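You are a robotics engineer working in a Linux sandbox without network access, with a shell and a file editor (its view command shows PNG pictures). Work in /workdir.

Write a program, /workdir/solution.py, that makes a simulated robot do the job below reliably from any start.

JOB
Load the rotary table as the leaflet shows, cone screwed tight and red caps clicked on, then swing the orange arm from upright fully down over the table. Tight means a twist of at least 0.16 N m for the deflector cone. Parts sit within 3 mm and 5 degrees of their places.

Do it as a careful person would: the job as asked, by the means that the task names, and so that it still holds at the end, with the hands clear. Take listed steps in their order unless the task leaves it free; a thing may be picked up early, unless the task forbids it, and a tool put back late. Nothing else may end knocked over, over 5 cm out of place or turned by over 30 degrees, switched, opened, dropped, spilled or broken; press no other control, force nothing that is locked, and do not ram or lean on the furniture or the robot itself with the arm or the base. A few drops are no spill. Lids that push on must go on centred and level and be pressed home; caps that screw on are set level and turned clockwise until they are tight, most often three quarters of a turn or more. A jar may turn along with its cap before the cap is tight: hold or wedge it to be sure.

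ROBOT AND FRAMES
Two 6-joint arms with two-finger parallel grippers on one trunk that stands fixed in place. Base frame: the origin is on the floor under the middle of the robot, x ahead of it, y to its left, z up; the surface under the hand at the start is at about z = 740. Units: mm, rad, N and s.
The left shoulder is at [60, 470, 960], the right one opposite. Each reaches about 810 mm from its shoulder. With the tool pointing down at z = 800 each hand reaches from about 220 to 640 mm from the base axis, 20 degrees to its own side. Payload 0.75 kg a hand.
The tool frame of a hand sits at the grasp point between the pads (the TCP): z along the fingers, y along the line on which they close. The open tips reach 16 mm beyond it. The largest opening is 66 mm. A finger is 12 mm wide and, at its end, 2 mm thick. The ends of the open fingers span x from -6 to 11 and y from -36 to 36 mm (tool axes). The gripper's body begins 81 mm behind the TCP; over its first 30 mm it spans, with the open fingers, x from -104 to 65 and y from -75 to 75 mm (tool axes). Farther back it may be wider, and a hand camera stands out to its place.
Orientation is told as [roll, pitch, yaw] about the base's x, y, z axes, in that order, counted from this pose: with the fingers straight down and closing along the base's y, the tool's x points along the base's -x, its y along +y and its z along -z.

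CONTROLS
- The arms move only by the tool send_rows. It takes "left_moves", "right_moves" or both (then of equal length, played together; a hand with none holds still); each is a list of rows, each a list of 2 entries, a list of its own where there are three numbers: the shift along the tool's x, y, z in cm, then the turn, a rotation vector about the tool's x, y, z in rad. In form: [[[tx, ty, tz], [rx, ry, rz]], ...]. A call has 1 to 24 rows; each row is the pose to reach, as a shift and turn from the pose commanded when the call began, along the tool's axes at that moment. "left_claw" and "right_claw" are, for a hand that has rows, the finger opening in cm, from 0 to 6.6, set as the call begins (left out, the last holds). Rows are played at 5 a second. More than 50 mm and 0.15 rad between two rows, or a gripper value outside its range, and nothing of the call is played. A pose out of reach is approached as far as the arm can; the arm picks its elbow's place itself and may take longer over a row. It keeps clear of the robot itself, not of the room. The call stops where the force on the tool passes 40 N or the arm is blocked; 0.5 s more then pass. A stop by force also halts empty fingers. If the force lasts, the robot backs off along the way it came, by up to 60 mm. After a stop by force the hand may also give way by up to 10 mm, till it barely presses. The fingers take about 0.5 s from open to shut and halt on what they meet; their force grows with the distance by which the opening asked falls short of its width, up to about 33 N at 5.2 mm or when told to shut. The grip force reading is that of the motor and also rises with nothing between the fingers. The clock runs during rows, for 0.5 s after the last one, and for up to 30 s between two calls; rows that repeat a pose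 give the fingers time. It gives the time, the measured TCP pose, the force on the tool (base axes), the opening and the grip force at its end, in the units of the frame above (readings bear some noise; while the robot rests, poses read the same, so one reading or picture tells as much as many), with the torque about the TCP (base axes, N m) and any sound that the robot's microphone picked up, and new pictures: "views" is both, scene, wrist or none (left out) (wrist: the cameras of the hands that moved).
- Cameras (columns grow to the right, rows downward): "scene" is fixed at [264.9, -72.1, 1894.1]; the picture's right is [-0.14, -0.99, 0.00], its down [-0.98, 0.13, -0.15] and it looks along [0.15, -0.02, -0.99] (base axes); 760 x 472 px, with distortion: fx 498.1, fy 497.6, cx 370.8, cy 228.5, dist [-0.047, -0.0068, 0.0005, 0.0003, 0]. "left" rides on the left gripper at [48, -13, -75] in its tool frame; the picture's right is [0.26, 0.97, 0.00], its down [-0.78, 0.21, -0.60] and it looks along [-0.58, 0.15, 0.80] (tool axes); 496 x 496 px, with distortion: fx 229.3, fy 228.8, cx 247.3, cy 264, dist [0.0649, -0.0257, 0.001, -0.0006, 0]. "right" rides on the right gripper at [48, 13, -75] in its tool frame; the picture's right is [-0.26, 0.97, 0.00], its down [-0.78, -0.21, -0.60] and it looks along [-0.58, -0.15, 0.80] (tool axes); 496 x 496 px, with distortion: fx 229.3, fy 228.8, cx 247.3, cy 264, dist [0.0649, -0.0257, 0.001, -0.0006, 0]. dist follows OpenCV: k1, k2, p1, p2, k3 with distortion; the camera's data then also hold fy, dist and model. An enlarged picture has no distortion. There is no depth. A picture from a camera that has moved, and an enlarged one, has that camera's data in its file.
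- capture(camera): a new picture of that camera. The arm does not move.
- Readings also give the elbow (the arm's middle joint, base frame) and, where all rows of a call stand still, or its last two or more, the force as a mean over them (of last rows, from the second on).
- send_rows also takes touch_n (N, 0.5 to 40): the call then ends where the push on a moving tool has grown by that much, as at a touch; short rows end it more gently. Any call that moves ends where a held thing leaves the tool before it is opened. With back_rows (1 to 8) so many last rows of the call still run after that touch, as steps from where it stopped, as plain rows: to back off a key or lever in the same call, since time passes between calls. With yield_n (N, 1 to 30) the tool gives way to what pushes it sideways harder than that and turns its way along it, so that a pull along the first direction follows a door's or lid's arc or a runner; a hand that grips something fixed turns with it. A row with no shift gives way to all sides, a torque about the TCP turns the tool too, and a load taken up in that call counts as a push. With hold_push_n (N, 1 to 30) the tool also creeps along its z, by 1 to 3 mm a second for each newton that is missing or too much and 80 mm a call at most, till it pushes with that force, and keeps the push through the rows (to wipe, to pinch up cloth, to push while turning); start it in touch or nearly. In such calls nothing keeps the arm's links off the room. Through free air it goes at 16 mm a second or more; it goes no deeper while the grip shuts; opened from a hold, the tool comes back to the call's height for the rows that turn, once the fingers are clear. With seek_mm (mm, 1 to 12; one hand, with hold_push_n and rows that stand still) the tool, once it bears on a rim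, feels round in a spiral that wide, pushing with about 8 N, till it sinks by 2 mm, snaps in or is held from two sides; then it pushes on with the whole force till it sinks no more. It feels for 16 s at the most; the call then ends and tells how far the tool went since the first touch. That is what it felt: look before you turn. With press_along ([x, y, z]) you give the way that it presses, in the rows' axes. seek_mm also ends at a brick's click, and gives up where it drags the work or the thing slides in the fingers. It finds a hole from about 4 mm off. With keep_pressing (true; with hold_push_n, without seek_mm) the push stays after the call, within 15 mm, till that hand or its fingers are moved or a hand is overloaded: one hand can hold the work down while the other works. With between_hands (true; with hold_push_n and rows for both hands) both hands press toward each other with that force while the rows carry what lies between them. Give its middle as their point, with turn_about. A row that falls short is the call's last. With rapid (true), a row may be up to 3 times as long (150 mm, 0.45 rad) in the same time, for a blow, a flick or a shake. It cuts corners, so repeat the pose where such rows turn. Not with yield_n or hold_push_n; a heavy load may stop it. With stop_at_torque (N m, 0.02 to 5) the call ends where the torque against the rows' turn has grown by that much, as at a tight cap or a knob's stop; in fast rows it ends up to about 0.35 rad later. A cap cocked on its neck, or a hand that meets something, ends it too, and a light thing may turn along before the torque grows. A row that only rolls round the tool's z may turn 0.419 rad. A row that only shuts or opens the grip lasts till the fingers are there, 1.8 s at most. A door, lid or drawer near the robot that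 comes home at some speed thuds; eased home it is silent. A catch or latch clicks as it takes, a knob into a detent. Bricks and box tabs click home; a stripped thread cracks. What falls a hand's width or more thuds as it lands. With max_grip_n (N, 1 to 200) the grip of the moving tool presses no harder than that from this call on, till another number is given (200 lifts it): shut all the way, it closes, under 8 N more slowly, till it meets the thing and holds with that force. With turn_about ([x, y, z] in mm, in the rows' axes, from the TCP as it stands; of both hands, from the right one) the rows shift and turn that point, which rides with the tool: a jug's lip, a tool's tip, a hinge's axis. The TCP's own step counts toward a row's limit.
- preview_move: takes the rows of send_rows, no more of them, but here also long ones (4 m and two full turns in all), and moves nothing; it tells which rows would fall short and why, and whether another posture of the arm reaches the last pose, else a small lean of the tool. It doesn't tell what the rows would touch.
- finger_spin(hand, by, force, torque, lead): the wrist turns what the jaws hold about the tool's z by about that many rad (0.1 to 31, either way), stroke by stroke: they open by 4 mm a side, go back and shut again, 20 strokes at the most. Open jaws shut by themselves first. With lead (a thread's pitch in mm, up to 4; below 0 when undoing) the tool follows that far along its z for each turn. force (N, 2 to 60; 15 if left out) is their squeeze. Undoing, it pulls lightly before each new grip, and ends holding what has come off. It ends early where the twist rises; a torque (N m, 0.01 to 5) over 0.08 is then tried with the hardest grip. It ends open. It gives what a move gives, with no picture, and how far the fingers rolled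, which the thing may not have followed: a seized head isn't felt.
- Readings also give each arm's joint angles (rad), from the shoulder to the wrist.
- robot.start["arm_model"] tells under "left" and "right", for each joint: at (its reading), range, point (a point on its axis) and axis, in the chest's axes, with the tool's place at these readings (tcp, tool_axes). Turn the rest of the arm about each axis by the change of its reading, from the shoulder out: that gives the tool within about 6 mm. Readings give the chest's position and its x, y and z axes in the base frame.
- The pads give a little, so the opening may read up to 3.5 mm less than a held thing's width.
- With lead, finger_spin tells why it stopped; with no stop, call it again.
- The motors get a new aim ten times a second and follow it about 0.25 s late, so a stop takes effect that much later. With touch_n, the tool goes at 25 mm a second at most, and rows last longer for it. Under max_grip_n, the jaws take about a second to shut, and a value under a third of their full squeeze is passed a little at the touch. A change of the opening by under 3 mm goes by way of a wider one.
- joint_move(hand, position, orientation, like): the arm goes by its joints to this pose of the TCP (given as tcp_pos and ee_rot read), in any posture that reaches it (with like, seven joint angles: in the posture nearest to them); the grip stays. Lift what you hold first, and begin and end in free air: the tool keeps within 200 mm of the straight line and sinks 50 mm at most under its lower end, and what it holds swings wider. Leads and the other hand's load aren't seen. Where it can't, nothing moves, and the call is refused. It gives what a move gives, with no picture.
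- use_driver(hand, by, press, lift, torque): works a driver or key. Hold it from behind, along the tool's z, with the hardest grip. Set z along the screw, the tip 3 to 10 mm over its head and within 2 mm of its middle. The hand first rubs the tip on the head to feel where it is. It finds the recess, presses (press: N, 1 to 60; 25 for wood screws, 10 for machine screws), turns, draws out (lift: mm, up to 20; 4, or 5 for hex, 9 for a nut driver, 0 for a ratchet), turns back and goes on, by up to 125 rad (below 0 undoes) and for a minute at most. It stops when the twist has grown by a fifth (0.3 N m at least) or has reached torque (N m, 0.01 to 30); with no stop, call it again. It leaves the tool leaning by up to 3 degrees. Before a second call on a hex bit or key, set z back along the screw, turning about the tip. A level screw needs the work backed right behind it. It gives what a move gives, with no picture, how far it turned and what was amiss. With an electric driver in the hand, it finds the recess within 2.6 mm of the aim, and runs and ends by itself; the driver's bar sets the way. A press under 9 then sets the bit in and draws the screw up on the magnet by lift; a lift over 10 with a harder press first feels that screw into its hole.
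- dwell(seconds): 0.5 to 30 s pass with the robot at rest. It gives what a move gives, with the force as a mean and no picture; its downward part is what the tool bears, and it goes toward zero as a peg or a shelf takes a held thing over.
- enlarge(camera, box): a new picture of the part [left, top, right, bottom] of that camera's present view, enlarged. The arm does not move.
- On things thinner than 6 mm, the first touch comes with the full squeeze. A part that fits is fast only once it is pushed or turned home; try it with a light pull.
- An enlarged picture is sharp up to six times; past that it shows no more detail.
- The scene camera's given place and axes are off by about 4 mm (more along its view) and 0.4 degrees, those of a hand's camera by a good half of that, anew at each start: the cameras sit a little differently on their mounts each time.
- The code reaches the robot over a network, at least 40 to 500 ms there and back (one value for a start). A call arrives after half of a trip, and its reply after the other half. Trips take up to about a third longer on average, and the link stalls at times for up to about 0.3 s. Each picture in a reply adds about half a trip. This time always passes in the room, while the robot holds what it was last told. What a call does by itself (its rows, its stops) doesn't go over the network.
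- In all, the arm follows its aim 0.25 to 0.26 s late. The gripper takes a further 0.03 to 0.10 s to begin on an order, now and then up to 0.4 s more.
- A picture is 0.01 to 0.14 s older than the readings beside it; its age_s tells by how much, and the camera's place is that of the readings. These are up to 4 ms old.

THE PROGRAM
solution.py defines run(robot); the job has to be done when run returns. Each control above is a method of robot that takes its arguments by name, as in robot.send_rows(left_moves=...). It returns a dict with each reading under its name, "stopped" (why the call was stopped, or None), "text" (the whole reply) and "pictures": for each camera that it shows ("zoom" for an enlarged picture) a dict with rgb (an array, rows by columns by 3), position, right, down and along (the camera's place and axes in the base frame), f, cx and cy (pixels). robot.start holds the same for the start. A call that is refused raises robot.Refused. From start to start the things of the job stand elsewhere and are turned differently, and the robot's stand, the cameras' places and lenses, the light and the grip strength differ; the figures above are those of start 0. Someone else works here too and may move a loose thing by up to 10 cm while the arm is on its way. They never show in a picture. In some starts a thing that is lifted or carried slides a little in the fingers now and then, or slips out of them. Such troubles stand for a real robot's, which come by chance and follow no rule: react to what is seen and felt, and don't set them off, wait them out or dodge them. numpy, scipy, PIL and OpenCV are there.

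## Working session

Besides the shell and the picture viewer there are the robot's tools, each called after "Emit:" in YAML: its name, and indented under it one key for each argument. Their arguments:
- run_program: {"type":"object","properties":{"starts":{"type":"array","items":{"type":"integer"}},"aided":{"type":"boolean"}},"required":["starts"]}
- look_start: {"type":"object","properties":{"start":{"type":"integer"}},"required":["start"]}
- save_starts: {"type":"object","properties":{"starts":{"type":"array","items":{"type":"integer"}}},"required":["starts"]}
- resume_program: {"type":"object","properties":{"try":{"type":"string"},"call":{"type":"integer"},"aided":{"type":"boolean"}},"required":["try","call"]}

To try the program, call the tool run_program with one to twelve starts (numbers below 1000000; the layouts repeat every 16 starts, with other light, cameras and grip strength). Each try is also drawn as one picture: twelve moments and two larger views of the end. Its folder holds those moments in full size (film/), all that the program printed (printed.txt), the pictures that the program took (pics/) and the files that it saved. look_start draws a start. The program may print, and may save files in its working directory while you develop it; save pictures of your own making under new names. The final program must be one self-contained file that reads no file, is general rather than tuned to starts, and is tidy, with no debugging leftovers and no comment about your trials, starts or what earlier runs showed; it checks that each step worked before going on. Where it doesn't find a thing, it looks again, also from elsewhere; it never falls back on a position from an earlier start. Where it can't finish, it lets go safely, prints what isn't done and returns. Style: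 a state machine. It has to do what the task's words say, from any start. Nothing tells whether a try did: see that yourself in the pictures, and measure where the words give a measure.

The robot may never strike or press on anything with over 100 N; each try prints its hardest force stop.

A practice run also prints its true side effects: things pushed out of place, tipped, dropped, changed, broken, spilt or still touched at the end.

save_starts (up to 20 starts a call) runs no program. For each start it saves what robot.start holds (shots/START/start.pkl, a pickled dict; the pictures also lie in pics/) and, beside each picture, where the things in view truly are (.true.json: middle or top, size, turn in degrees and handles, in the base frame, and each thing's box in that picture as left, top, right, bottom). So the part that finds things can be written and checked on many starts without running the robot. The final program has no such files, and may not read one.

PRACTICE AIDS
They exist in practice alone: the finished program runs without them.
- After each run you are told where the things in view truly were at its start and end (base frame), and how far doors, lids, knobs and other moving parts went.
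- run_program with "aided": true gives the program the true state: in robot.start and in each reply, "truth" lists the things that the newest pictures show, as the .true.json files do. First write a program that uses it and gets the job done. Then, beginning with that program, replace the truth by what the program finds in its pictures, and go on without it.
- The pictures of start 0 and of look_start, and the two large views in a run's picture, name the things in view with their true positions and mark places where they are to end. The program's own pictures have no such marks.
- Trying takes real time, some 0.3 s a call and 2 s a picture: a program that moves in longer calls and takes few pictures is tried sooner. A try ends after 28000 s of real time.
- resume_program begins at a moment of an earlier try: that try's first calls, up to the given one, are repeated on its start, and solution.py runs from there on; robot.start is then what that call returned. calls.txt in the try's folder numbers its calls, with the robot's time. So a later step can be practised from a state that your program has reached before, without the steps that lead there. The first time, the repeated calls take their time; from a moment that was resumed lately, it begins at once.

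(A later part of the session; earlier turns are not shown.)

```bash
cd /workdir; cat src/30_things.py src/35_parts.py src/40_room.py
```

```text
# ---------------------------------------------------------------- the things that stay where they are

BENCH_Z = 740.0


def box_cloud(x, y, z, step=7.0):
    """Points on the sides and top of a box."""
    ticks = [np.linspace(a, b, int(np.ceil((b - a) / step)) + 1) for a, b in (x, y, z)]
    grid = np.stack(np.meshgrid(*ticks), -1).reshape(-1, 3)
    return grid[np.isin(grid[:, 0], x) | np.isin(grid[:, 1], y) | (grid[:, 2] == z[1])]


def drum_cloud(radius, low, high, step=4.0):
    count = max(8, int(2 * np.pi * radius / step))
    wall = [circle(radius, z, count) for z in np.linspace(low, high, int(np.ceil((high - low) / 8)) + 1)]
    lid = [circle(r, high, max(1, int(2 * np.pi * r / 12))) for r in np.arange(0, radius - 4, 12.0)]
    return np.vstack(wall + lid)


def frame(corners, step, **look):
    corners = np.asarray(corners, float)
    return Edges.join([line(a, b, step, unit((a + b) / 2 - corners.mean(0)), **look)
                       for a, b in zip(corners, np.roll(corners, -1, 0))])


def rectangle(x, y, z, step, **look):
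    return frame([(x, y, z), (-x, y, z), (-x, -y, z), (x, -y, z)], step, **look)


# The rotary table's frame sits on top of the disc, in the middle, with x towards the orange arm's post.
DISC_Z = BENCH_Z + 48.0
DISC_RADIUS = 110.0
SOCKETS = circle(78.0, 0.0, 6, np.pi / 6)
RING_COLOUR = ["blue", "yellow"] * 3
RING_RADII = {"blue": (26.1, 29.15), "yellow": (16.5, 20.1)}
SOCKET_TOP = 18.0
HUB_TOP = 12.0
THREAD_TOP = 15.2
STUD_TOP = 22.0
HINGE = np.array([140.0, 0.0, 120.0])
RINGS = Edges.join([rim(radius, 0.0, 3.0, sense=sense, layer=colour).moved(pose(None, place))
                    for place, colour in zip(SOCKETS, RING_COLOUR)
                    for radius, sense in zip(RING_RADII[colour], (1, -1))])
PLATE, PLATE_TOP = (114.5, 124.5), -36.0
BOLTS = np.array([(x, y, PLATE_TOP) for x in (-104, 104) for y in (-114, 114)])
TABLE_KNOBS = ([drum(12.0, 0.0, SOCKET_TOP).moved(pose(None, place)) for place in SOCKETS] + [drum(14.0, 0.0, HUB_TOP)]
               + [drum(6.5, 0.0, 7.0).moved(pose(None, place)) for place in BOLTS])
TABLE_BULK = [Hull(np.vstack([circle(DISC_RADIUS, z, 32) for z in (-20, -1.5)])), box((121, 162), (-23, 23), (-40, 138)),
              box((128, 152), (-12, 12), (138, 317))]
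TABLE_STROKES = ([rectangle(*PLATE, z, 4.0).points for z in (-48, PLATE_TOP)]
                 + [rectangle(27, 40, z, 4.0).points + [141, 0, 0] for z in (-48, PLATE_TOP)]
                 + [circle(DISC_RADIUS, 0, 150)]
                 + [circle(radius, 0, 60) + place for place, colour in zip(SOCKETS, RING_COLOUR) for radius in RING_RADII[colour]])
TABLE_CLOUD = np.vstack([rectangle(PLATE[0] - k, PLATE[1] - k, PLATE_TOP, 3.0 + k / 2).points for k in (0, 6)]
                        + [drum_cloud(DISC_RADIUS, -22, 0, 5.0), box_cloud((114, 168), (-40, 40), (PLATE_TOP, PLATE_TOP), 4.0),
                           box_cloud((121, 162), (-23, 23), (PLATE_TOP, 140)), box_cloud((132, 148), (-30, 30), (112, 128)),
                           drum_cloud(14, 6, HUB_TOP), drum_cloud(4, 16, STUD_TOP)]
                        + [drum_cloud(12, 10, SOCKET_TOP) + place for place in SOCKETS]
                        + [drum_cloud(6.5, 7, 7) + place for place in BOLTS])
# The orange arm, upright, with its handle, nozzle and hose.
LEVER_CLOUD = np.vstack([box_cloud((128, 152), (-12, 12), (120, 277)), drum_cloud(11, 277, 317) + [140, 0, 0],
                         box_cloud((96, 128), (-8, 8), (252, 268)), box_cloud((152, 182), (-4, 4), (160, 268), 10.0)])


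class Fixture:
    """A tray, rack or stand. half is half its length and width, floor the height at which parts lie on it."""

    def __init__(self, name, edges, cloud, half, floor, knobs=(), bulk=()):
        self.name, self.edges, self.cloud, self.half, self.floor = name, edges, cloud, half, floor
        self.knobs, self.bulk = knobs, bulk
        self.strokes = [] if bulk else [rectangle(half[0] - k, half[1] - k, z, 4.0).points for k, z in ((0, 0), (1.5, 9))]

    def outline(self, eye):
        return self.edges


def tray(name, x, y):
    edges = Edges.join([rectangle(x - inset, y - inset, 10, 5.0, sense=sense) for inset, sense in ((0.2, -1), (2.8, 1))])
    return Fixture(name, edges, np.vstack([rectangle(x - k, y - k, 11, 2.5).points for k in (0, 3)]), (x, y), 4.0)


def rack():
    places = [pose(None, [x, y, 0]) for x in (-26, 26) for y in (-52, 0, 52)]
    edges = Edges.join([rectangle(54, 80, 8, 5.0)] + [rim(9, 26, 5.0).moved(t) for t in places])
    cloud = np.vstack([rectangle(54, 80, 8, 3.0).points] + [apply(t, drum_cloud(9, 16, 26)) for t in places])
    return Fixture("rack", edges, cloud, (54, 80), 8.0, [drum(9, 8, 26).moved(t) for t in places])


def leaflet():
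    corners = np.array([(0, 210, 1), (140, 210, 270), (140, -210, 270), (0, -210, 1)], float)
    cloud = np.vstack([line(a, a * [1, -1, 1], 8.0).points for a in np.linspace(corners[0], corners[1], 26)])
    return Fixture("leaflet", frame(corners, 6.0), cloud, (0, 0), 0.0,
                   bulk=[Hull(np.vstack([corners, [(200, 210, 0), (200, -210, 0)]]))])


FIXTURES = [leaflet(), tray("blue tray", 85, 130), rack(), tray("steel tray", 65, 105)]
# ---------------------------------------------------------------- the loose parts
# A part's frame sits in the middle of its foot, with z up its axis.


class Turned:
    """A part that is round about its axis, made of convex pieces given as (radius, height) corners."""

    phases = (0.0,)

    def __init__(self, name, pieces, rims, colour="steel", tilts=(0,), pinches=()):
        """tilts are the angles of the axis at which it can rest, pinches the heights at which to hold it."""
        self.name, self.pieces, self.rims, self.colour = name, pieces, rims, colour
        self.tilts, self.pinches = np.radians(tilts), pinches
        self.look = {"steel": {}, "dark": {"sense": 1}, "red": {"layer": "red", "sense": -1}}[colour]
        self.solids = [Hull(np.vstack([circle(r, z, 24) for r, z in piece])) for piece in pieces]
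        self.profile = np.vstack(pieces)
        self.radius, self.height = self.profile.max(0)
        self.middle = np.array([0, 0, self.height / 2])
        self.hull = Hull(np.vstack([circle(r * 1.03, z) for r, z in self.profile]))
        skin = np.vstack([(0, 0), self.profile, (0, self.height)])
        self.cloud = np.vstack([circle(r, z, max(6, int(r * 1.4))) for a, b in zip(skin, skin[1:])
                                for r, z in np.linspace(a, b, int(np.linalg.norm(b - a) / 6) + 1, endpoint=False) if r > 0])

    def radius_at(self, height):
        return np.interp(height, self.profile[:, 1], self.profile[:, 0])

    def resting(self, tilt, heading, spot):
        """Its pose when it rests on a spot, with its middle above that."""
        axes = about_z(heading) @ about_y(tilt)
        lowest = (self.profile @ [-np.sin(tilt), np.cos(tilt)]).min()
        return pose(axes, spot - (axes @ self.middle) * [1, 1, 0] - lowest * UP)

    def squared(self, placed):
        """The same pose, turned about the part's axis so that its y axis is level."""
        across = np.cross(UP, placed[:3, 2])
        if np.linalg.norm(across) < 0.3:
            return placed
        return pose(np.c_[np.cross(unit(across), placed[:3, 2]), unit(across), placed[:3, 2]], placed[:3, 3])

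    def postures(self, tilt):
        """The headings worth telling apart at a tilt."""
        if abs(np.sin(tilt)) < 0.1:
            return self.phases
        return np.linspace(0, 2 * np.pi, int(self.height * 0.4) + 12, endpoint=False)

    def outline(self, eye, step=1.0):
        """The edges seen from the eye: the rims, and the sides where they turn away."""
        edges = [rim(r, z, step, weight=weight) for r, z, weight in self.rims]
        bearing, distance = np.arctan2(eye[1], eye[0]), max(np.hypot(eye[0], eye[1]), 1e-6)
        for piece in self.pieces:
            for (r0, z0), (r1, z1) in zip(piece, piece[1:]):
                cosine = (r0 + (eye[2] - z0) * (r1 - r0) / max(z1 - z0, 1e-6)) / distance
                if z1 - z0 > 3 and abs(cosine) < 1:
                    for angle in bearing + np.arccos(cosine) * np.array([-1, 1]):
                        out = np.array([np.cos(angle), np.sin(angle), 0])
                        edges.append(line(r0 * out + z0 * UP, r1 * out + z1 * UP, step, out, **self.look))
        edges = Edges.join(edges)
        return edges.only(~np.any([solid.hides(eye, edges.points, -0.25) for solid in self.solids], axis=0))


class Gear(Turned):
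    """A spur gear of module 2."""

    BORE, THICKNESS = 6.3, 16.0

    def __init__(self, name, teeth):
        tip = teeth + 2.0
        super().__init__(name, [[(tip, 0), (tip, self.THICKNESS)]], [], tilts=(0, 90), pinches=(9, 12))
        self.phases = np.arange(4) * np.pi / 2 / teeth
        flank = np.array([(teeth - 2.5, 1.72), (teeth - 0.8, 1.7), (teeth + 0.6, 1.33), (tip, 0.68)])
        corners = np.vstack([flank * [1, -1], flank[::-1]])
        tooth = np.c_[np.sqrt(corners[:, 0] ** 2 - corners[:, 1] ** 2), corners[:, 1], np.zeros(8)]
        turns = [pose(about_z(2 * np.pi * k / teeth)) for k in range(teeth)]
        face = Edges.join([line(a, b, 2.0, weight=0.6) for a, b in zip(tooth, tooth[1:])])
        ridge = Edges.join([line(p, p + self.THICKNESS * UP, 4.0, weight=0.5) for p in tooth[3:5]]
                           + [line(a, b, 2.0, weight=0.5) for a, b in zip(tooth[2:5], tooth[3:6])])
        self.face = Edges.join([face.moved(t) for t in turns]).moved(pose(None, self.THICKNESS * UP))
        self.ridges = Edges.join([ridge.moved(t) for t in turns])

    def outline(self, eye, step=1.0):
        if eye[2] < self.THICKNESS / 2:
            flip = pose(DOWN * [-1, -1, 1], self.THICKNESS * UP)
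            return self.outline(apply(flip, eye) + 1e-6 * UP, step).moved(flip)
        flat = (eye - self.ridges.points) * [1, 1, 0]
        facing = (unit(flat) * unit(self.ridges.points * [1, 1, 0])).sum(1) > 0.3
        facing &= np.linalg.norm(flat, axis=1) > 0.15 * eye[2]
        return Edges.join([self.face, self.ridges.only(facing), rim(self.BORE + 1, self.THICKNESS, step),
                           rim(self.BORE, self.THICKNESS - 1, step)])


ARBOR = Turned("arbor", [[(4.1, 0), (4.95, 0.8), (4.95, 17)], [(11, 17), (11, 25)], [(6, 25), (6, 55.8), (4.8, 57)]],
               [(4.95, 0.8, 1), (11, 17, 1), (11, 25, 1), (6, 25, 0.5), (6, 55.8, 1), (4.8, 57, 1)],
               "steel", (0, 99.2), (39, 48))
CAP = Turned("cap", [[(10.5, 0), (10.5, 18.2), (8.7, 20)]],
             [(6.5, 0, 1), (10.5, 0, 1), (10.5, 15.1, 0.5), (10.5, 18.2, 1), (8.7, 20, 1)], "red", (0, 90, 180), (10, 14))
CONE = Turned("cone", [[(18, 0), (18, 16)], [(17, 16.3), (1.8, 34)]], [(18, 0, 1), (17, 16.3, 1), (1.8, 34, 1)],
              "dark", (0, 90, 131.6), (9, 12))
SMALL_GEAR, LARGE_GEAR = Gear("small gear", 14), Gear("large gear", 24)
NEEDED = {CONE: 1, ARBOR: 6, SMALL_GEAR: 3, LARGE_GEAR: 3, CAP: 6}
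# ---------------------------------------------------------------- the hand's body


def finger_hull(*sections):
    return Hull([(x, y, z) for z, xs, ys in sections for x in xs for y in ys])


# One finger, with y counted outward from where its pad is.
FINGER = [finger_hull((16.8, (-3, 8.5), (0, 2.5)), (-40, (-24, 26), (3, 28))),
          finger_hull((-40, (-27, 29), (3, 29)), (-78, (-27, 29), (4, 32)))]
BODY = [box((-32, 24), (-76, 76), (-106, -76)),
        box((-35, 35), (-36, 36), (-235, -100)),
        Hull([(x, y, z) for y in (-23, 23) for x, z in
              ((-104, -92), (-64, -78), (-20, -106), (-20, -140), (-62, -140), (-98, -122))])]
BODY_MARGIN = 3.0  # the hand's body keeps this much more distance than its fingers
FOREARM_RADIUS = 42.0
PLATFORM = box((-250, 180), (-602, 602), (780, 835))


def nominal_mount(side):
    """The pose of a hand's camera in its tool frame."""
    s = 1 if side == "left" else -1
    axes = np.array([[0.2557 * s, 0.9668, 0], [-0.776, 0.205 * s, -0.5965], [-0.5765, 0.1526 * s, 0.8027]])
    return pose(rot(rotvec(axes.T)), [47.7, -12.7 * s, -74.6])


HAND = {side: BODY + [box((-12, 12), (-12, 12), (-24, 1)).moved(nominal_mount(side))] for side in SHOULDER}
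HAND_CORNERS = {side: np.vstack([hull.corners for hull in hulls]) for side, hulls in HAND.items()}


def finger_hulls(opening):
    """Both fingers' hulls in the tool frame."""
    sides = [pose(np.diag([1.0, s, 1.0]), [0, s * opening / 2, 0]) for s in (1, -1)]
    return [hull.moved(t) for t in sides for hull in FINGER]


class Obstacles:
    """Points on the things that a hand must keep clear of; the platform counts too, and all below the floor."""

    def __init__(self, clouds, floor):
        self.points = np.vstack(clouds)
        self.tree = cKDTree(self.points)
        self.floor = floor

    def near(self, centre, radius):
        offsets = self.points - centre
        return self.points[np.einsum("ij,ij->i", offsets, offsets) < radius ** 2]

    def clearance(self, side, tool, opening, load=None):
        """The hand's distance from the nearest obstacle, up to 40 mm. The fingertips may go
        down to the floor; load is the hull of a carried thing, in the tool frame."""
        corners = apply(tool, HAND_CORNERS[side])
        tips = FINGER[0].corners + [0, opening / 2, 0]
        lowest = apply(tool, np.vstack([tips, tips * [1, -1, 1]] + ([load.corners] if load else [])))[:, 2].min()
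        room = min(40.0, corners[:, 2].min() - self.floor - BODY_MARGIN, PLATFORM.distance(corners).min() - BODY_MARGIN,
                   5 + 4 * (lowest - self.floor))
        points = apply(inverse(tool), self.near(apply(tool, [0, 0, -90]), 180)) if room > -5 else []
        if len(points):
            front, back = points[points[:, 2] > -100], points[points[:, 2] < -30]
            folded = np.c_[front[:, 0], np.abs(front[:, 1]) - opening / 2, front[:, 2]]
            room = min([room] + [hull.distance(folded).min(initial=40) for hull in FINGER]
                       + [hull.distance(back).min(initial=43) - BODY_MARGIN for hull in HAND[side]]
                       + ([load.distance(front).min(initial=40)] if load else []))
        return room

    def arm_clearance(self, side, q):
        _, joints, _ = chain(side, q)
        spine = np.linspace(joints[2], joints[3], 12)
        return min(self.tree.query(spine, distance_upper_bound=120)[0].min(), 120) - FOREARM_RADIUS
```

```bash
cd /workdir; cat src/45_world.py src/47_finding.py
```

```text
# ---------------------------------------------------------------- what is where


class Part:
    """A part with its pose in the world; slot is its place on the rotary table once it is there."""

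    def __init__(self, shape, placed, score=0.0):
        self.shape, self.placed, self.score = shape, placed, score
        self.slot = None

    @property
    def middle(self):
        return apply(self.placed, self.shape.middle)

    @property
    def cloud(self):
        return apply(self.placed, self.shape.cloud)

    @property
    def hull(self):
        return self.shape.hull.moved(self.placed)

    @property
    def bodies(self):
        return [apply(self.placed, solid.corners) for solid in self.shape.solids]

    @property
    def tilt(self):
        return np.arccos(np.clip(self.placed[2, 2], -1, 1))


class Slot:
    """A place for a part. entry is the height above it at which the part begins to engage."""

    def __init__(self, shape, placed, entry=0.0, push=2.0):
        self.shape, self.placed, self.entry, self.push = shape, placed, entry, push


def job_steps(table):
    """The places on the rotary table, step by step as in the leaflet."""
    def ring(shapes, z, top, push):
        return [Slot(shape, table @ pose(None, place + z * UP), top - z, push) for shape, place in zip(shapes, SOCKETS)]

    gears = [LARGE_GEAR if colour == "blue" else SMALL_GEAR for colour in RING_COLOUR]
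    return [[Slot(CONE, table @ pose(None, THREAD_TOP * UP), STUD_TOP - THREAD_TOP, 3.0)],
            ring([ARBOR] * 6, 1.0, SOCKET_TOP, 5.0), ring(gears, 26.0, 58.0, 4.0), ring([CAP] * 6, 43.0, 58.0, 16.0)]


class World:
    """The rotary table, the fixtures round it and the parts."""

    def __init__(self, table):
        self.table = table
        self.steps = job_steps(table)
        self.fixtures = []
        self.parts = []
        self.border = None  # a prism round all that stood on the bench at first
        self.refuted = []  # what seemed a part from afar and was none from close by
        self.clouds = {"table": apply(table, TABLE_CLOUD), "lever": apply(table, LEVER_CLOUD)}
        self.knobs = [hull.moved(table) for hull in TABLE_KNOBS]
        self.bulk = [hull.moved(table) for hull in TABLE_BULK]
        self.strokes = [apply(table, points) for points in TABLE_STROKES]

    def add_fixture(self, fixture, placed):
        self.fixtures.append((fixture, placed))
        self.clouds[fixture.name] = apply(placed, fixture.cloud)
        self.knobs += [hull.moved(placed) for hull in fixture.knobs]
        self.bulk += [hull.moved(placed) for hull in fixture.bulk]
        self.strokes += [apply(placed, points) for points in fixture.strokes]

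    def mark_border(self):
        points = self.obstacles().points
        points = points[points[:, 2] < BENCH_Z + 15] * [1, 1, 0]
        self.border = Hull(np.vstack([points + 500 * UP, points - 500 * UP]))

    def unexplained(self, view, *without):
        """The picture with all that is known blotted out."""
        bodies = [hull.corners for hull in self.knobs] + [points for part in self.parts if part not in without
                                                          for points in part.bodies]
        return view.blotted(bodies, self.strokes)

    def obstacles(self, *without, floor=BENCH_Z):
        return Obstacles([cloud for name, cloud in self.clouds.items() if name not in without]
                         + [part.cloud for part in self.parts if part not in without], floor)

    def around(self, part, placed):
        """The obstacles for a hand that takes or leaves a part at a pose."""
        lowest = apply(placed, part.shape.cloud)[:, 2].min()
        floor = self.floor(apply(placed, part.shape.middle))
        return self.obstacles(part, floor=lowest if lowest < floor + 6 else floor)

    def floor(self, point):
        """The height of the surface at a point."""
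        local = apply(inverse(self.table), point)[:2]
        if np.linalg.norm(local) < DISC_RADIUS:
            return DISC_Z
        if (np.abs(local) < PLATE).all():
            return DISC_Z + PLATE_TOP
        for fixture, placed in self.fixtures:
            if (np.abs(apply(inverse(placed), point)[:2]) < fixture.half).all():
                return BENCH_Z + fixture.floor
        return BENCH_Z

    def is_bare(self, point, eye):
        """Whether the bench itself lies open at a point, as seen from the eye."""
        return self.floor(point) == BENCH_Z and not any(hull.hides(eye, point[None])[0] for hull in self.bulk[len(TABLE_BULK):])

    def has_room_for(self, part):
        """Whether a part could be there: clear of all sockets, or standing in one."""
        return all(knob.distance(part.cloud).min() > -1.5 or np.linalg.norm((knob.corners.mean(0) - part.middle)[:2]) < 3
                   for knob in self.knobs)

    def loose(self, shape=None):
        return [part for part in self.parts if part.slot is None and shape in (None, part.shape)]

    def open_slots(self):
        """The empty places of the first step that is not done yet."""
        filled = [part.slot for part in self.parts]
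        return next(filter(None, ([slot for slot in step if slot not in filled] for step in self.steps)), [])

    def missing(self):
        """The shapes of which fewer are known than the job needs."""
        return [shape for shape, count in NEEDED.items() if sum(part.shape is shape for part in self.parts) < count]
# ---------------------------------------------------------------- finding things in pictures

LEAST_SCORE = 0.17
SURE_SCORE = 0.29


def seek_rings(view, centre, span, turns, scales):
    """Rough pose of the rotary table, from its painted rings, within span of the given centre."""
    ticks = np.arange(-span - 116, span + 116.1, 2.0)
    x, y = np.meshgrid(ticks + centre[0], ticks + centre[1])
    stencils = np.zeros((len(turns), 2, 117, 117), np.float32)
    for stencil, turn in zip(stencils, turns):
        for k, place in enumerate(SOCKETS @ about_z(turn).T):
            middle = np.round((place[:2] / 2 + 58) * 16).astype(int)
            cv2.circle(stencil[k % 2], middle.tolist(), int(4 * sum(RING_RADII[RING_COLOUR[k]])), 1, 2, shift=4)
    best, found = -np.inf, None
    for scale in scales:
        z = view.eye[2, 3] + (centre[2] - view.eye[2, 3]) * scale
        points = apply(inverse(view.eye), np.stack([x, y, np.full_like(x, z)], -1))
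        pixels = view.pixels(points)
        seen = view.inside(pixels) & (points[..., 2] > 10)
        paints = [np.clip(sample(view.layer(colour), pixels) - 8, 0, 12) * seen for colour in RING_COLOUR[:2]]
        lines = [cv2.GaussianBlur(p, (0, 0), 1) - cv2.GaussianBlur(p, (0, 0), 4) for p in paints]
        for stencil, turn in zip(stencils, turns):
            score = sum(cv2.matchTemplate(lines[k].astype(np.float32), stencil[k], cv2.TM_CCORR) for k in (0, 1))
            _, top, _, spot = cv2.minMaxLoc(score)
            if top > best:
                best = top
                found = pose(about_z(turn), [centre[0] - span + 2 * spot[0], centre[1] - span + 2 * spot[1], z])
    return found


def cells(centre, half, span):
    """Middles of squares, span to either side, that cover a rectangle."""
    counts = np.ceil(np.asarray(half) / span - 1e-6).astype(int)
    return [centre + [x * span, y * span, 0] for x, y in product(*(range(1 - n, n, 2) for n in counts))]


def from_above(view, centre, half, grain):
    """The picture as a camera in the same place would take it looking straight down, at grain mm a pixel."""
    x, y = np.meshgrid(centre[0] + np.arange(-half[0], half[0], grain), centre[1] - np.arange(-half[1], half[1], grain))
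    points = apply(inverse(view.eye), np.stack([x, y, np.full_like(x, centre[2])], -1))
    eye = view.eye[:3, 3]
    return View({"rgb": sample(view.rgb, view.pixels(points)), "f": (eye[2] - centre[2]) / grain,
                 "cx": (eye[0] - x[0, 0]) / grain, "cy": (y[0, 0] - eye[1]) / grain, "position": eye,
                 "right": [1, 0, 0], "down": [0, -1, 0], "along": [0, 0, -1]})


def find_fixture(view, fixture, world):
    """The pose of a fixture on the bench round the rotary table, or None."""
    centre, half = world.table[:3, 3] + [70, 0, BENCH_Z - DISC_Z], np.array([280, 490])
    if fixture.bulk:
        rough, span, grain = view, 70.0, 4.0
    else:
        rough, span, grain = from_above(view, centre, half + 140, 2.0), 140.0, 2.0
    tries = [found for spot in cells(centre, half, span) for turn in np.radians(np.arange(-16, 16.1, grain * 0.8))
             for found in slide(rough, fixture.outline, pose(about_z(turn), spot), span + 5, grain, count=3)
             if world.is_bare(found[1][:3, 3], view.eye[:3, 3])]
    fits = [view.eye @ fit_edges(view, fixture.outline, inverse(view.eye) @ placed, [8, 8, 1, 0.003, 0.003, 0.04],
                                 (4, 3, 2, 2)).placed for _, placed in sorted(tries, key=lambda t: -t[0])[:12]]
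    score, placed = max(((support(view, fixture.outline, placed, 2.0) or 0, placed) for placed in fits),
                        key=lambda t: t[0], default=(0, None))
    note("fixture", fixture.name, score, placed[:3, 3] - world.table[:3, 3], np.degrees(rotvec(placed[:3, :3])[2]))
    return placed if score > LEAST_SCORE else None


def refine_fixture(view, fixture, placed):
    """A fixture's pose from a closer picture."""
    starts = [shifted(placed, [x, y, 0]) for x, y in product((-6, -3, 0, 3, 6), repeat=2)]
    fits = [fit_edges(view, fixture.outline, inverse(view.eye) @ start, [4, 4, 0.3, 0.002, 0.002, 0.04], (5, 3, 2, 2))
            for start in starts]
    return view.eye @ max(fits, key=lambda fit: fit.share).placed


def has_colour(view, shape, placed, hulls=()):
    """Whether a part at that pose would be in plain view, and the picture has its colour there."""
    to_eye = inverse(view.eye)
    points = apply(to_eye @ placed, shape.middle + 0.8 * (shape.cloud - shape.middle))
    seen = view.inside(view.pixels(points)) & (points[:, 2] > 10)
    for hull in hulls:
        seen &= ~hull.hides(np.zeros(3), points)
    if seen.mean() < 0.3:
        return False
    pixels = view.pixels(points[seen])[None]
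    red, blue = (np.median(sample(view.layer(name), pixels)) for name in ("red", "blue"))
    if shape.colour == "red" or red > 12 or blue > 12:
        return shape.colour == "red" and red > 20
    middle = apply(to_eye @ placed, shape.middle)
    around = view.pixels(middle + circle(max(shape.radius, shape.height / 2) * 1.6, 0, 24))[None]
    light = np.percentile(sample(view.rgb, around).max(-1), 65)
    own = sample(view.rgb, pixels).max(-1)
    return np.median(own) < 0.7 * light if shape.colour == "dark" else np.percentile(own, 80) > 0.55 * light


def refine(view, shape, placed, sigma, hulls=(), slack=2.0):
    """Fits a part to the picture, from up to slack mm off. sigma tells how far it may be from placed:
    sideways, in height, in tilt about a level axis across it, and in any other way."""
    scale = view.focal[0] / np.linalg.norm(apply(placed, shape.middle) - view.eye[:3, 3])
    centred = pose(about_z(np.arctan2(placed[1, 2], placed[0, 2])), apply(placed, shape.middle))
    inner = inverse(centred) @ placed
    upright = abs(placed[2, 2]) > 0.99
    side, height, tilt = sigma
    turns = [tilt, tilt, 0.2] if upright else [tilt, max(tilt, 0.1), 0.2]
    step = max(0.8, 1.2 / scale)
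    fit = fit_edges(view, lambda eye: shape.outline(apply(inverse(inner), eye), step).moved(inner),
                    inverse(view.eye) @ centred, [side, side, height] + turns,
                    np.maximum(scale * slack * np.array([1, 0.75, 0.5, 0.3, 0.2, 0.15]), 1.5), hulls)
    placed = view.eye @ fit.placed @ inner
    return Part(shape, placed, support(view, shape.outline, placed, 0.5, hulls) or 0.0)


def covers(view, hull, part):
    """The share of a part that lies in line with a hull, as seen from the camera."""
    eye = view.eye[:3, 3]
    return hull.hides(eye, eye + 3 * (part.cloud - eye)).mean()


def overlap(view, a, b):
    """Whether two finds cannot both be true."""
    return (covers(view, a.hull, b) > 0.6 or covers(view, b.hull, a) > 0.6
            or (a.hull.distance(b.cloud) < -2).mean() > 0.25)


def shapes_worth_trying(view, shapes, spot, span):
    """The shapes whose colour, and some edges, show near a spot."""
    region = box(*([c - span - 12, c + span + 12] for c in spot[:2]), (spot[2], spot[2] + 30)).corners
    points = apply(inverse(view.eye), region)
    pixels = np.clip(view.pixels(points), 0, view.size).astype(int)
    window = np.s_[pixels[:, 1].min():pixels[:, 1].max(), pixels[:, 0].min():pixels[:, 0].max()]
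    free = view.free[window] > 0
    least = 60 * (view.focal[0] / points[:, 2].mean()) ** 2
    if points[:, 2].min() < 10 or free.sum() < 4 * least:
        return []
    shown = {"red": (view.layer("red")[window][free] > 20).sum() > least,
             "dark": (view.rgb[window][free].max(-1) < 0.6 * np.median(view.rgb[::8, ::8].max(-1))).sum() > 4 * least,
             "steel": (np.linalg.norm(view.slants(1)[window][free], axis=-1) > 0.5).sum() > 0.25 * least}
    return [shape for shape in shapes if shown[shape.colour]]


def search(view, world, shapes, centre, half, fallen):
    """All that looks like one of the shapes, upright or fallen, in a rectangle of the surface that centre lies on."""
    view = world.unexplained(view)
    distance = np.linalg.norm(centre - view.eye[:3, 3])
    span, eye = min(0.05 * distance + 8, 60.0, max(half)), view.eye[:3, 3]
    step = max(1.2, 1.5 * distance / view.focal[0])
    hulls = view.fingers + [hull.moved(inverse(view.eye)) for hull in world.bulk]
    found = []
    for spot in cells(centre, half, span):
        for shape in shapes_worth_trying(view, shapes, spot, span):
            for tilt in shape.tilts[1:] if fallen else shape.tilts[:1]:
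                tries = [hit for heading in shape.postures(tilt) for hit in
                         slide(view, lambda e: shape.outline(e, step), shape.resting(tilt, heading, spot), span + 2, 1.0, count=5)]
                taken = []
                for score, placed in sorted(tries, key=lambda t: -t[0])[:30]:
                    middle = apply(placed, shape.middle)
                    rise = world.floor(middle) - spot[2]
                    if score < 0.7 * LEAST_SCORE or abs(rise) > 12 or len(taken) > 5:
                        continue
                    placed = shifted(placed, (eye - middle) * rise / (eye - middle)[2])
                    if any(gap(placed, other)[0] < 6 for other in taken) or not has_colour(view, shape, placed, hulls):
                        continue
                    taken.append(placed)
                    part = refine(view, shape, placed, (4, 1.0, 0.01), hulls, 2.0 if tilt == 0 else 3.0)
                    if part.score > LEAST_SCORE and world.has_room_for(part):
                        part.view = view
                        found.append(part)
    return found


def adopt(world, finds, least=LEAST_SCORE):
    """Takes the best finds into the world, as many of each shape as are still missing."""
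    for part in sorted(finds, key=lambda part: -part.score):
        refuted = any(other.shape is part.shape and np.linalg.norm(other.middle - part.middle) < 8 for other in world.refuted)
        if (part.score >= least and part.shape in world.missing() and not refuted
                and not any(overlap(part.view, part, other) for other in world.parts)):
            world.parts.append(part)


def find_parts(world, areas):
    """Seeks the missing parts in areas given as (picture, centre, half): upright ones first, then fallen ones."""
    finds = []
    for fallen, least in ((False, SURE_SCORE), (True, LEAST_SCORE)):
        finds += [part for view, centre, half in areas for part in search(view, world, world.missing(), centre, half, fallen)]
        adopt(world, finds, least)
    return finds
```

```bash
cd /workdir; cat src/50_arm.py src/55_route.py src/60_grasps.py
```

```text
# ---------------------------------------------------------------- the arms

JOINT_STIFFNESS = np.array([43.0, 265.0, 227.0, 10.0, 37.0, 10.4])  # N m per rad
SAG_PER_TORQUE = np.array([0.0, 2.45, 1.9, 10.0, 3.0, 0.0]) * 1e-3
DEAD_BAND = np.array([2.5, 4.0, 7.0, 3.0, 4.0, 4.3]) * 1e-3
DEAD_BAND_PER_TORQUE = np.array([0.0, 1.25, 0.0, 0.0, 0.0, 0.0]) * 1e-3
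FULL_OPENING = 66.0

# Calibration: joint offsets, shift of the shoulder, shift and turn of the camera on its mount.
CALIBRATION_SIGMA = np.r_[[0.02] * 3, [0.06] * 3, 10.0, 10.0, 2.0, [2.0] * 3, [0.004] * 3]


class Trouble(Exception):
    """A step did not go as it should."""


class Link:
    """The robot, with its newest readings kept."""

    def __init__(self, robot):
        self.robot = robot
        self.readings = dict(robot.start)

    def call(self, control, **arguments):
        try:
            reply = getattr(self.robot, control)(**arguments)
        except self.robot.Refused as refusal:
            raise Trouble(f"{control} was refused: {refusal}") from None
        if "time" in reply:
            self.readings = reply
        return reply

    def picture(self, camera, window=None):
        if window is None:
            return View(self.call("capture", camera=camera)["pictures"][camera])
        return View(self.call("enlarge", camera=camera, box=[int(v) for v in window])["pictures"]["zoom"])


def gravity_torque(side, q):
    tool, points, axes = chain(side, q)
    bodies = [(1, 0.8, points[1] + 0.68 * (points[2] - points[1])),
              (2, 0.75, points[2] + 0.52 * (points[3] - points[2])),
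              (4, 0.1, points[4] + 45 * tool[:3, 2]), (5, 0.85, apply(tool, [-12, 0, -95]))]
    torque = np.zeros(6)
    for last, mass, centre in bodies:
        arm = centre - points
        torque += 9.81e-3 * mass * (arm[:, 0] * axes[:, 1] - arm[:, 1] * axes[:, 0]) * (np.arange(6) <= last)
    return torque


class Arm:
    """One arm. Poses are true poses in the world; q are motor angles."""

    def __init__(self, link, side):
        self.link, self.side = link, side
        self.lens = View(link.readings["pictures"][side])
        self.calibration = np.zeros(15)
        self.sightings = []
        self.command = None
        self.heading = np.zeros(6)  # the side of its dead band that each joint last moved to
        self.opening = FULL_OPENING

    # What is read

    def read(self, name):
        return self.link.readings[f"{self.side}_{name}"]

    def read_pose(self):
        return pose(Rotation.from_euler("xyz", self.read("ee_rot")).as_matrix() @ DOWN, self.read("tcp_pos"))

    @property
    def q(self):
        coarse = np.delete(self.read("joint angles"), 2) * JOINT_SIGN[self.side]
        fine = solve_joints(self.side, self.read_pose(), coarse)
        return fine if fine is not None and np.abs(fine - coarse).max() < 0.02 else coarse

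    @property
    def width(self):
        return self.read("gripper_width")

    # Calibration

    def tool(self, q=None, calibration=None):
        c = self.calibration if calibration is None else calibration
        return shifted(forward(self.side, (self.q if q is None else q) + c[:6]), c[6:9])

    def mount(self, calibration=None):
        c = self.calibration if calibration is None else calibration
        return pose(rot(c[12:]), c[9:12]) @ nominal_mount(self.side)

    def joints(self, tool, near=None):
        """Motor angles that put the tool at a pose, or None."""
        q = solve_joints(self.side, shifted(tool, -self.calibration[6:9]), near)
        if q is None or joint_room(q - self.calibration[:6]) < 0.05 or q[2] < 0.4:
            return None
        return q - self.calibration[:6]

    def learn(self, q, table, fit):
        """Takes in one sighting of the rotary table and fits the calibration anew."""
        noise = fit.spread + np.diag([0.3, 0.3, 0.3, 0.0012, 0.0012, 0.001]) ** 2
        self.sightings.append((q, inverse(table), fit.placed, np.linalg.cholesky(np.linalg.inv(noise)).T))
        self.sightings = self.sightings[:8] + self.sightings[8:][-8:]

        def misfit(x):
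            c = x * CALIBRATION_SIGMA
            mount, errors = self.mount(c), [x]
            for angles, to_table, placed, weight in self.sightings:
                error = to_table @ self.tool(angles, c) @ mount @ placed
                errors.append(weight @ np.r_[error[:3, 3], rotvec(error[:3, :3])])
            return np.concatenate(errors)

        x = least_squares(misfit, self.calibration / CALIBRATION_SIGMA, loss="soft_l1", f_scale=2.5,
                          max_nfev=12, xtol=1e-3).x
        self.calibration = x * CALIBRATION_SIGMA

    # Looking

    def look(self, points=None, zoom=4.0):
        """A picture from the hand, enlarged round the given world points; its eye is the true one."""
        window = None
        eye = self.tool() @ self.mount()
        if points is not None:
            pixels = np.clip(self.lens.pixels(apply(inverse(eye), points)), 0, self.lens.size)
            low, high = pixels.min(0), pixels.max(0)
            half = max((high - low).max(), self.lens.size[0] / zoom) / 2
            if half < 0.4 * self.lens.size[0]:
                middle = np.clip((low + high) / 2, half, self.lens.size - half)
                window = np.r_[middle - half, middle + half]
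        view = self.link.picture(self.side, window)
        read = solve_joints(self.side, view.eye @ inverse(nominal_mount(self.side)), self.q)
        view.q = self.q if read is None or np.abs(read - self.q).max() > 0.03 else (read + self.q) / 2
        view.tool = self.tool(view.q)
        view.eye = view.tool @ self.mount()
        view.fingers = [hull.moved(inverse(self.mount())) for hull in finger_hulls(self.width)]
        return view

    # Moving

    def jump(self, q):
        """Goes to a posture by the robot's own joint move, which also sets the command anew."""
        target = forward(self.side, q)
        reply = self.link.call("joint_move", hand=self.side, position=target[:3, 3].tolist(),
                               orientation=Rotation.from_matrix(target[:3, :3] @ DOWN).as_euler("xyz").tolist(),
                               like=np.insert(q * JOINT_SIGN[self.side], 2, 0.0).tolist())
        self.command = self.read_pose() if reply["stopped"] else target
        self.heading = np.zeros(6)
        if reply["stopped"]:
            raise Trouble(reply["stopped"])

    def send(self, commands, opening=None, **options):
        """Plays commanded poses as rows. Returns why it was stopped, or None."""
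        rows = []
        for target in commands:
            last = rows[-1] if rows else self.command
            distance, angle = gap(last, target)
            parts = int(max(distance / 48, angle / 0.145)) + 1
            rows += [blend(last, target, (k + 1) / parts) for k in range(parts)]
        if opening is not None:
            self.opening = float(np.clip(opening, 0, FULL_OPENING))
            options[f"{self.side}_claw"] = self.opening / 10
        for first in range(0, len(rows), 24):
            chunk = rows[first:first + 24]
            steps = [inverse(self.command) @ target for target in chunk]
            options[f"{self.side}_moves"] = [[(s[:3, 3] / 10).tolist(), rotvec(s[:3, :3]).tolist()] for s in steps]
            reply = self.link.call("send_rows", **options)
            if reply["stopped"]:
                self.command, self.heading = self.read_pose(), np.zeros(6)
                return reply["stopped"]
            self.command = pose(rot(rotvec(chunk[-1][:3, :3])), chunk[-1][:3, 3])
        return None

    def lead(self, q, heading):
        """How far the command must lie from q for the joints to come to rest there."""
        torque = gravity_torque(self.side, q)
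        return heading * (DEAD_BAND + DEAD_BAND_PER_TORQUE * np.abs(torque)) - SAG_PER_TORQUE * torque

    def follow(self, path, speed=200.0, opening=None, trim=False, push=None, rest=0, **options):
        """Goes through motor postures, making up for sag and friction.

        With trim, what the readings show beyond that is made up for too. push is a force in N and
        the world point where it acts; it is built up at the last posture.
        """
        start = self.q
        nodes = np.array([start] + list(path))
        tools = [forward(self.side, q) for q in nodes]
        lengths = [max(d, 330 * a, 150 * np.abs(dq).max(), 1e-3)
                   for (d, a), dq in zip(map(gap, tools, tools[1:]), np.diff(nodes, axis=0))]
        marks = np.r_[0, np.cumsum(lengths)]
        count = int(np.ceil(marks[-1] / (0.2 * speed)))
        shares = np.r_[0.4, [1.0] * (count - 1), 0.5, 0.2] if count > 2 else np.ones(count)
        spots = np.cumsum(shares) / shares.sum() * marks[-1]
        postures = np.stack([np.interp(spots, marks, nodes[:, j]) for j in range(6)], 1)
        commanded = solve_joints(self.side, self.command, start)
        extra = np.zeros(6)
        if trim and commanded is not None:
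            extra = np.clip(commanded - start - self.lead(start, self.heading), -0.012, 0.012)
        commands, before = [], start
        for q in postures:
            self.heading = np.clip(self.heading + (q - before) / 0.0008, -1, 1)
            extra = extra * np.exp(-np.abs(q - before) / 0.08)
            aim, before = q + self.lead(q, self.heading) + extra, q
            commands.append(aim)
        if push is not None:
            force, point = push
            local = apply(tools[-1] @ inverse(self.tool(before)), point)
            bend = jacobian(self.side, before, local)[:3].T @ force / 1000 / JOINT_STIFFNESS
            count = int(np.ceil(np.linalg.norm(force) / 5))
            commands += [aim + bend * (k + 1) / count for k in range(count)]
        commands += commands[-1:] * rest
        return self.send([forward(self.side, q) for q in commands], opening, **options)

    def line_to(self, target, start=None, near=None, step=12.0):
        """Motor postures along a straight line to a pose, or None."""
        start = self.tool() if start is None else start
        near = self.q if near is None else near
        distance, angle = gap(start, target)
        count = int(max(distance / step, angle / 0.1)) + 1
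        path = []
        for k in range(count):
            q = self.joints(blend(start, target, (k + 1) / count), near)
            if q is None or np.abs(q - near).max() > 0.9:
                return None
            path.append(q)
            near = q
        return path

    def move(self, target, speed=80.0, **options):
        path = self.line_to(target)
        if path is None:
            raise Trouble("a pose is out of reach")
        stopped = self.follow(path, speed, **options)
        if stopped:
            raise Trouble(stopped)

    def settle(self, target, point, tolerance=0.7, tries=5):
        """Creeps up on a pose until the given point of the tool is where it should be."""
        for _ in range(tries):
            error = apply(self.tool(), point) - apply(target, point)
            if np.hypot(error[0], error[1]) < tolerance and abs(error[2]) < 2.5 * tolerance:
                break
            self.move(target, 40.0, trim=True, rest=1)
        return apply(self.tool(), point) - apply(target, point)

    def set_jaws(self, opening, rows=2, **options):
        return self.send([self.command] * rows, opening, **options)
# ---------------------------------------------------------------- routes through free air

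PARK = {side: solve_joints(side, pose(hand_axes(-1.5 * s), [30, 230 * s, 1100]))
        for side, s in (("left", 1), ("right", -1))}


def route_is_clear(arm, obstacles, nodes, opening, load, margin):
    """Whether the way through these postures is free; near its ends it may be as tight as they are."""
    def room(q):
        return min(obstacles.clearance(arm.side, arm.tool(q), opening, load),
                   obstacles.arm_clearance(arm.side, q + arm.calibration[:6]))

    ends = [(arm.tool(q), room(q)) for q in (nodes[0], nodes[-1])]
    for a, b in zip(nodes, nodes[1:]):
        sweep = np.abs(b - a) @ [650, 650, 450, 200, 250, 110] + 1e-6
        share = 0.0
        while share < 1:
            q = a + share * (b - a)
            tool, here = arm.tool(q), room(q)
            needed = min([margin] + [tight - 2 + 0.15 * gap(tool, end)[0] for end, tight in ends])
            if here < needed:
                return False
            share += max(2 * (here - needed), 16.0) / sweep
    return True


def raised(arm, q, rise, pull):
    """The posture with the hand higher by rise and nearer to the shoulder by at least pull."""
    tool = arm.tool(q)
    inward = unit((SHOULDER[arm.side] - tool[:3, 3]) * [1, 1, 0])
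    for more in (0, 15, 40, 80):
        found = arm.joints(shifted(tool, rise * UP + (pull + more) * inward), q)
        if found is not None:
            return found
    return None


def plan_route(arm, obstacles, goal, opening, load=None, start=None, margin=14.0):
    """Postures that lead to the goal, as low and short as is safe, or None."""
    start = arm.q if start is None else start
    heights = [arm.tool(q)[2, 3] for q in (start, goal)]
    for level, pull in ((0, 0), (860, 0), (900, 0), (900, 80), (950, 0), (950, 80), (950, 170), (1040, 100),
                        (1040, 220), (1150, 150)):
        lifts = [max(level - z, 0) for z in heights]
        nodes = [start, raised(arm, start, lifts[0], 0), raised(arm, start, lifts[0], pull),
                 raised(arm, goal, lifts[1], pull), raised(arm, goal, lifts[1], 0), goal]
        if any(q is None for q in nodes):
            continue
        nodes = nodes[:1] + [b for a, b in zip(nodes, nodes[1:]) if np.abs(b - a).max() > 1e-4]
        if route_is_clear(arm, obstacles, nodes, opening, load, margin):
            return [a + share * (b - a) for a, b in zip(nodes, nodes[1:]) for share in (0.25, 0.5, 0.75, 1.0)] or [goal]
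    return None
# ---------------------------------------------------------------- choosing grasps

PINCH = np.array([2.5, 0.0, 12.0])  # the spot between the fingertips that holds a part, in the tool frame
LEANS = (0.0, 0.3, 0.55, 0.8, 1.0, 1.2, 1.5, 1.8, 2.1, 2.35)
SPINS = [pose(about_z(angle)) for angle in np.arange(24) * np.pi / 12]
LEAST_ROOM = 1.5
PICK_RISE = 48.0
RELAY_COST = 7.0  # what putting a part down on the way is worth, in the measure of Reach.cost


class Grip:
    """A way to hold a part: pinched at a height on its axis, the tool leaning against that axis."""

    def __init__(self, shape, height, lean, pinch=PINCH):
        axes = hand_axes(0.0, lean).T
        self.held = pose(axes, pinch - height * axes[:, 2])
        self.width = 2 * shape.radius_at(height)
        self.cost = 2.5 * abs(lean) + 1.5 * (lean < 0) + 0.7 * (height != shape.pinches[0])


GRIPS = {shape: [Grip(shape, height, lean) for height in shape.pinches for lean in {s * a for a in LEANS for s in (1, -1)}]
         for shape in NEEDED}


class Reach:
    """A tool pose at which an arm takes or leaves a part, coming straight down from rise above it."""

    def __init__(self, arm, tool, rise, opening, cost):
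        self.arm, self.tool, self.rise, self.opening, self.cost = arm, tool, rise, opening, cost
        self.hover = arm.joints(shifted(tool, rise * UP))


def strain(q):
    """How ill a posture suits fine work."""
    if q is None or q[2] < 0.62 or abs(q[4]) < 0.25 or joint_room(q) < 0.15:
        return np.inf
    return 1.2 * abs(q[3]) + 0.25 * abs(q[5]) + 6 * max(0.6 - abs(q[4]), 0) + 5 * max(1.0 - q[2], 0)


def room_for(arm, obstacles, tool, rise, opening):
    room = 40.0
    for height in (0, 0.3 * rise, 0.65 * rise, rise):
        room = min(room, obstacles.clearance(arm.side, shifted(tool, height * UP), opening))
        if room < LEAST_ROOM:
            break
    return room


def best_reach(arm, obstacles, placed, held, width, rise, limit=np.inf):
    """The best way for an arm to have a held part at a pose, if one costs less than limit."""
    options, to_tool = [], inverse(held)
    if np.linalg.norm(placed[:3, 3] - SHOULDER[arm.side]) > 850:
        return None
    for spin in SPINS:
        tool = placed @ spin @ to_tool
        q = arm.joints(tool) if tool[2, 2] < -0.3 else None
        if strain(q) < limit:
            high = arm.joints(shifted(tool, rise * UP))
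            if strain(high) < np.inf and np.abs(high - q).max() < 0.6:
                options.append((strain(q), tool, q))
    best = None
    for cost, tool, q in sorted(options, key=lambda option: option[0]):
        for spare, extra in ((14, 0.0), (8, 2.0)):
            if cost + extra >= limit or obstacles.arm_clearance(arm.side, q + arm.calibration[:6]) < 10:
                break
            opening = min(width + spare, FULL_OPENING)
            room = room_for(arm, obstacles, tool, rise, opening)
            total = cost + extra + max(9 - room, 0) ** 2 / 8
            if room >= LEAST_ROOM and total < limit:
                best, limit = Reach(arm, tool, rise, opening, total), total
    return best


def best_of(arm, places, held, width, limit):
    """Of places given as (label, obstacles, pose, rise, cost) the best one to reach, as (cost, label, reach)."""
    best = None
    for label, obstacles, placed, rise, cost in places:
        reach = best_reach(arm, obstacles, placed, held, width, rise, limit - cost)
        if reach:
            limit = cost + reach.cost
            best = limit, label, reach
    return best


def rise_over(slot):
    return max(slot.entry + 24, 40.0)


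class Move:
    """A part to be taken with a grip and brought to a slot."""

    def __init__(self, part, grip, pick, slot, cost):
        self.part, self.grip, self.pick, self.slot, self.cost = part, grip, pick, slot, cost
        self.arm = pick.arm


class Planner:
    """Chooses which part goes where next, by which arm and with which grip."""

    def __init__(self, world, arms):
        self.world, self.arms = world, arms
        self.setbacks = []  # the grips that have failed

    def best_move(self, parts, slots, limit=np.inf, poses=None):
        """The cheapest way to bring one of the parts, all of one shape, to one of the slots."""
        world, shape, best = self.world, parts[0].shape, None
        poses = poses or [shape.squared(part.placed) for part in parts]
        sources = [(part, world.around(part, placed), placed, PICK_RISE, 0.0) for part, placed in zip(parts, poses)]
        rooms = [world.around(parts[0], slot.placed) for slot in slots]
        choices = [(grip.cost + 2.0 * self.setbacks.count(grip) + (0 if arm.sightings else 2.0), grip, arm)
                   for grip in GRIPS[shape] for arm in self.arms]
        for base, grip, arm in sorted(choices, key=lambda choice: choice[0]):
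            pick = base < limit and best_of(arm, sources, grip.held, grip.width, limit - base)
            if not pick:
                continue
            # Each arm fills first what the other one reaches worst.
            other = SHOULDER["left" if arm.side == "right" else "right"]
            spans = np.array([np.linalg.norm(slot.placed[:3, 3] - other) for slot in slots])
            targets = [(slot, room, slot.placed, rise_over(slot), cost)
                       for slot, room, cost in zip(slots, rooms, 0.006 * (spans.max() - spans))]
            place = best_of(arm, targets, grip.held, grip.width, limit - base - pick[0])
            if place:
                limit = base + pick[0] + place[0]
                best = Move(pick[1], grip, pick[2], place[1], limit)
        return best

    def free_spots(self, part, towards):
        """Spots on the bench with room round them, among the other things, nearest to the given points first."""
        world = self.world
        points = world.obstacles(part).points[:, :2]
        grid = np.array(cells(world.table[:3, 3], (260, 520), 10.0))
        grid = grid[[world.floor(spot) < BENCH_Z + 5 for spot in grid]]
        room = cKDTree(points).query(grid[:, :2])[0]
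        border = world.border.distance(grid * [1, 1, 0])
        score = (np.max([np.linalg.norm((grid - point)[:, :2], axis=1) for point in towards], axis=0)
                 - 3 * np.minimum(room, 50) + 2 * np.maximum(border + 30, 0))
        spots = []
        for k in np.argsort(score):
            if (room[k] > part.shape.radius + 14 and border[k] < -5 and len(spots) < 10
                    and all(np.linalg.norm(grid[k, :2] - spot[:2]) > 45 for spot in spots)):
                spots.append(np.r_[grid[k, :2], world.floor(grid[k])])
        return spots

    def resting_places(self, part, tilt, towards):
        shape = part.shape
        headings = np.arange(8) * np.pi / 4 if tilt else [0.0]
        obstacles = self.world.obstacles(part)
        poses = [shape.resting(tilt, heading, spot) for spot in self.free_spots(part, towards) for heading in headings]
        return [Slot(shape, placed) for placed in poses if obstacles.tree.query(apply(placed, shape.cloud))[0].min() > 8]

    def best_relay(self, part, slots, limit):
        """The cheapest move to a free spot from where the part can go on to one of the slots."""
        shoulders = [SHOULDER[min(SHOULDER, key=lambda side: np.linalg.norm(SHOULDER[side] - point))]
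                     for point in (part.middle, self.world.table[:3, 3])]
        best = None
        for tilt in part.shape.tilts[part.shape.tilts < part.tilt + 0.5]:
            for stop in self.resting_places(part, tilt, shoulders)[:24]:
                first = self.best_move([part], [stop], limit - RELAY_COST)
                second = first and self.best_move([part], slots, limit - RELAY_COST - first.cost, [stop.placed])
                if second:
                    first.cost += RELAY_COST + second.cost
                    best, limit = first, first.cost - 1.5
            if best:
                break
        return best

    def best_clearing(self, part):
        """A move that makes a part easier to take: it is tipped half-way up, or a neighbour is set aside."""
        neighbours = sorted(self.world.loose(), key=lambda other: np.linalg.norm(other.middle - part.middle))
        for other in neighbours[:4]:
            tilts = other.shape.tilts[other.shape.tilts < other.tilt + (-0.5 if other is part else 0.5)]
            for tilt in tilts if np.linalg.norm(other.middle - part.middle) < 90 else []:
                stops = [stop for stop in self.resting_places(other, tilt, [other.middle, self.world.table[:3, 3]])
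                         if other is part or np.linalg.norm(stop.placed[:3, 3] - part.middle) > 120]
                move = stops and self.best_move([other], stops[:16])
                if move:
                    return move
        return None

    def next_move(self):
        """What to carry next for the step in hand, or None where nothing can be done."""
        slots = self.world.open_slots()
        work = [(parts, [slot for slot in slots if slot.shape is shape]) for shape in NEEDED
                if (parts := self.world.loose(shape)) and any(slot.shape is shape for slot in slots)]
        best = None
        for parts, places in work:
            best = self.best_move(parts, places, best.cost if best else np.inf) or best
        for part, places in [(part, places) for parts, places in work for part in parts]:
            if not best or (best.cost > RELAY_COST + 4 and best.slot in slots):
                best = self.best_relay(part, places, best.cost if best else np.inf) or best
        for part in [part for parts, _ in work for part in parts]:
            best = best or self.best_clearing(part)
        return best
```

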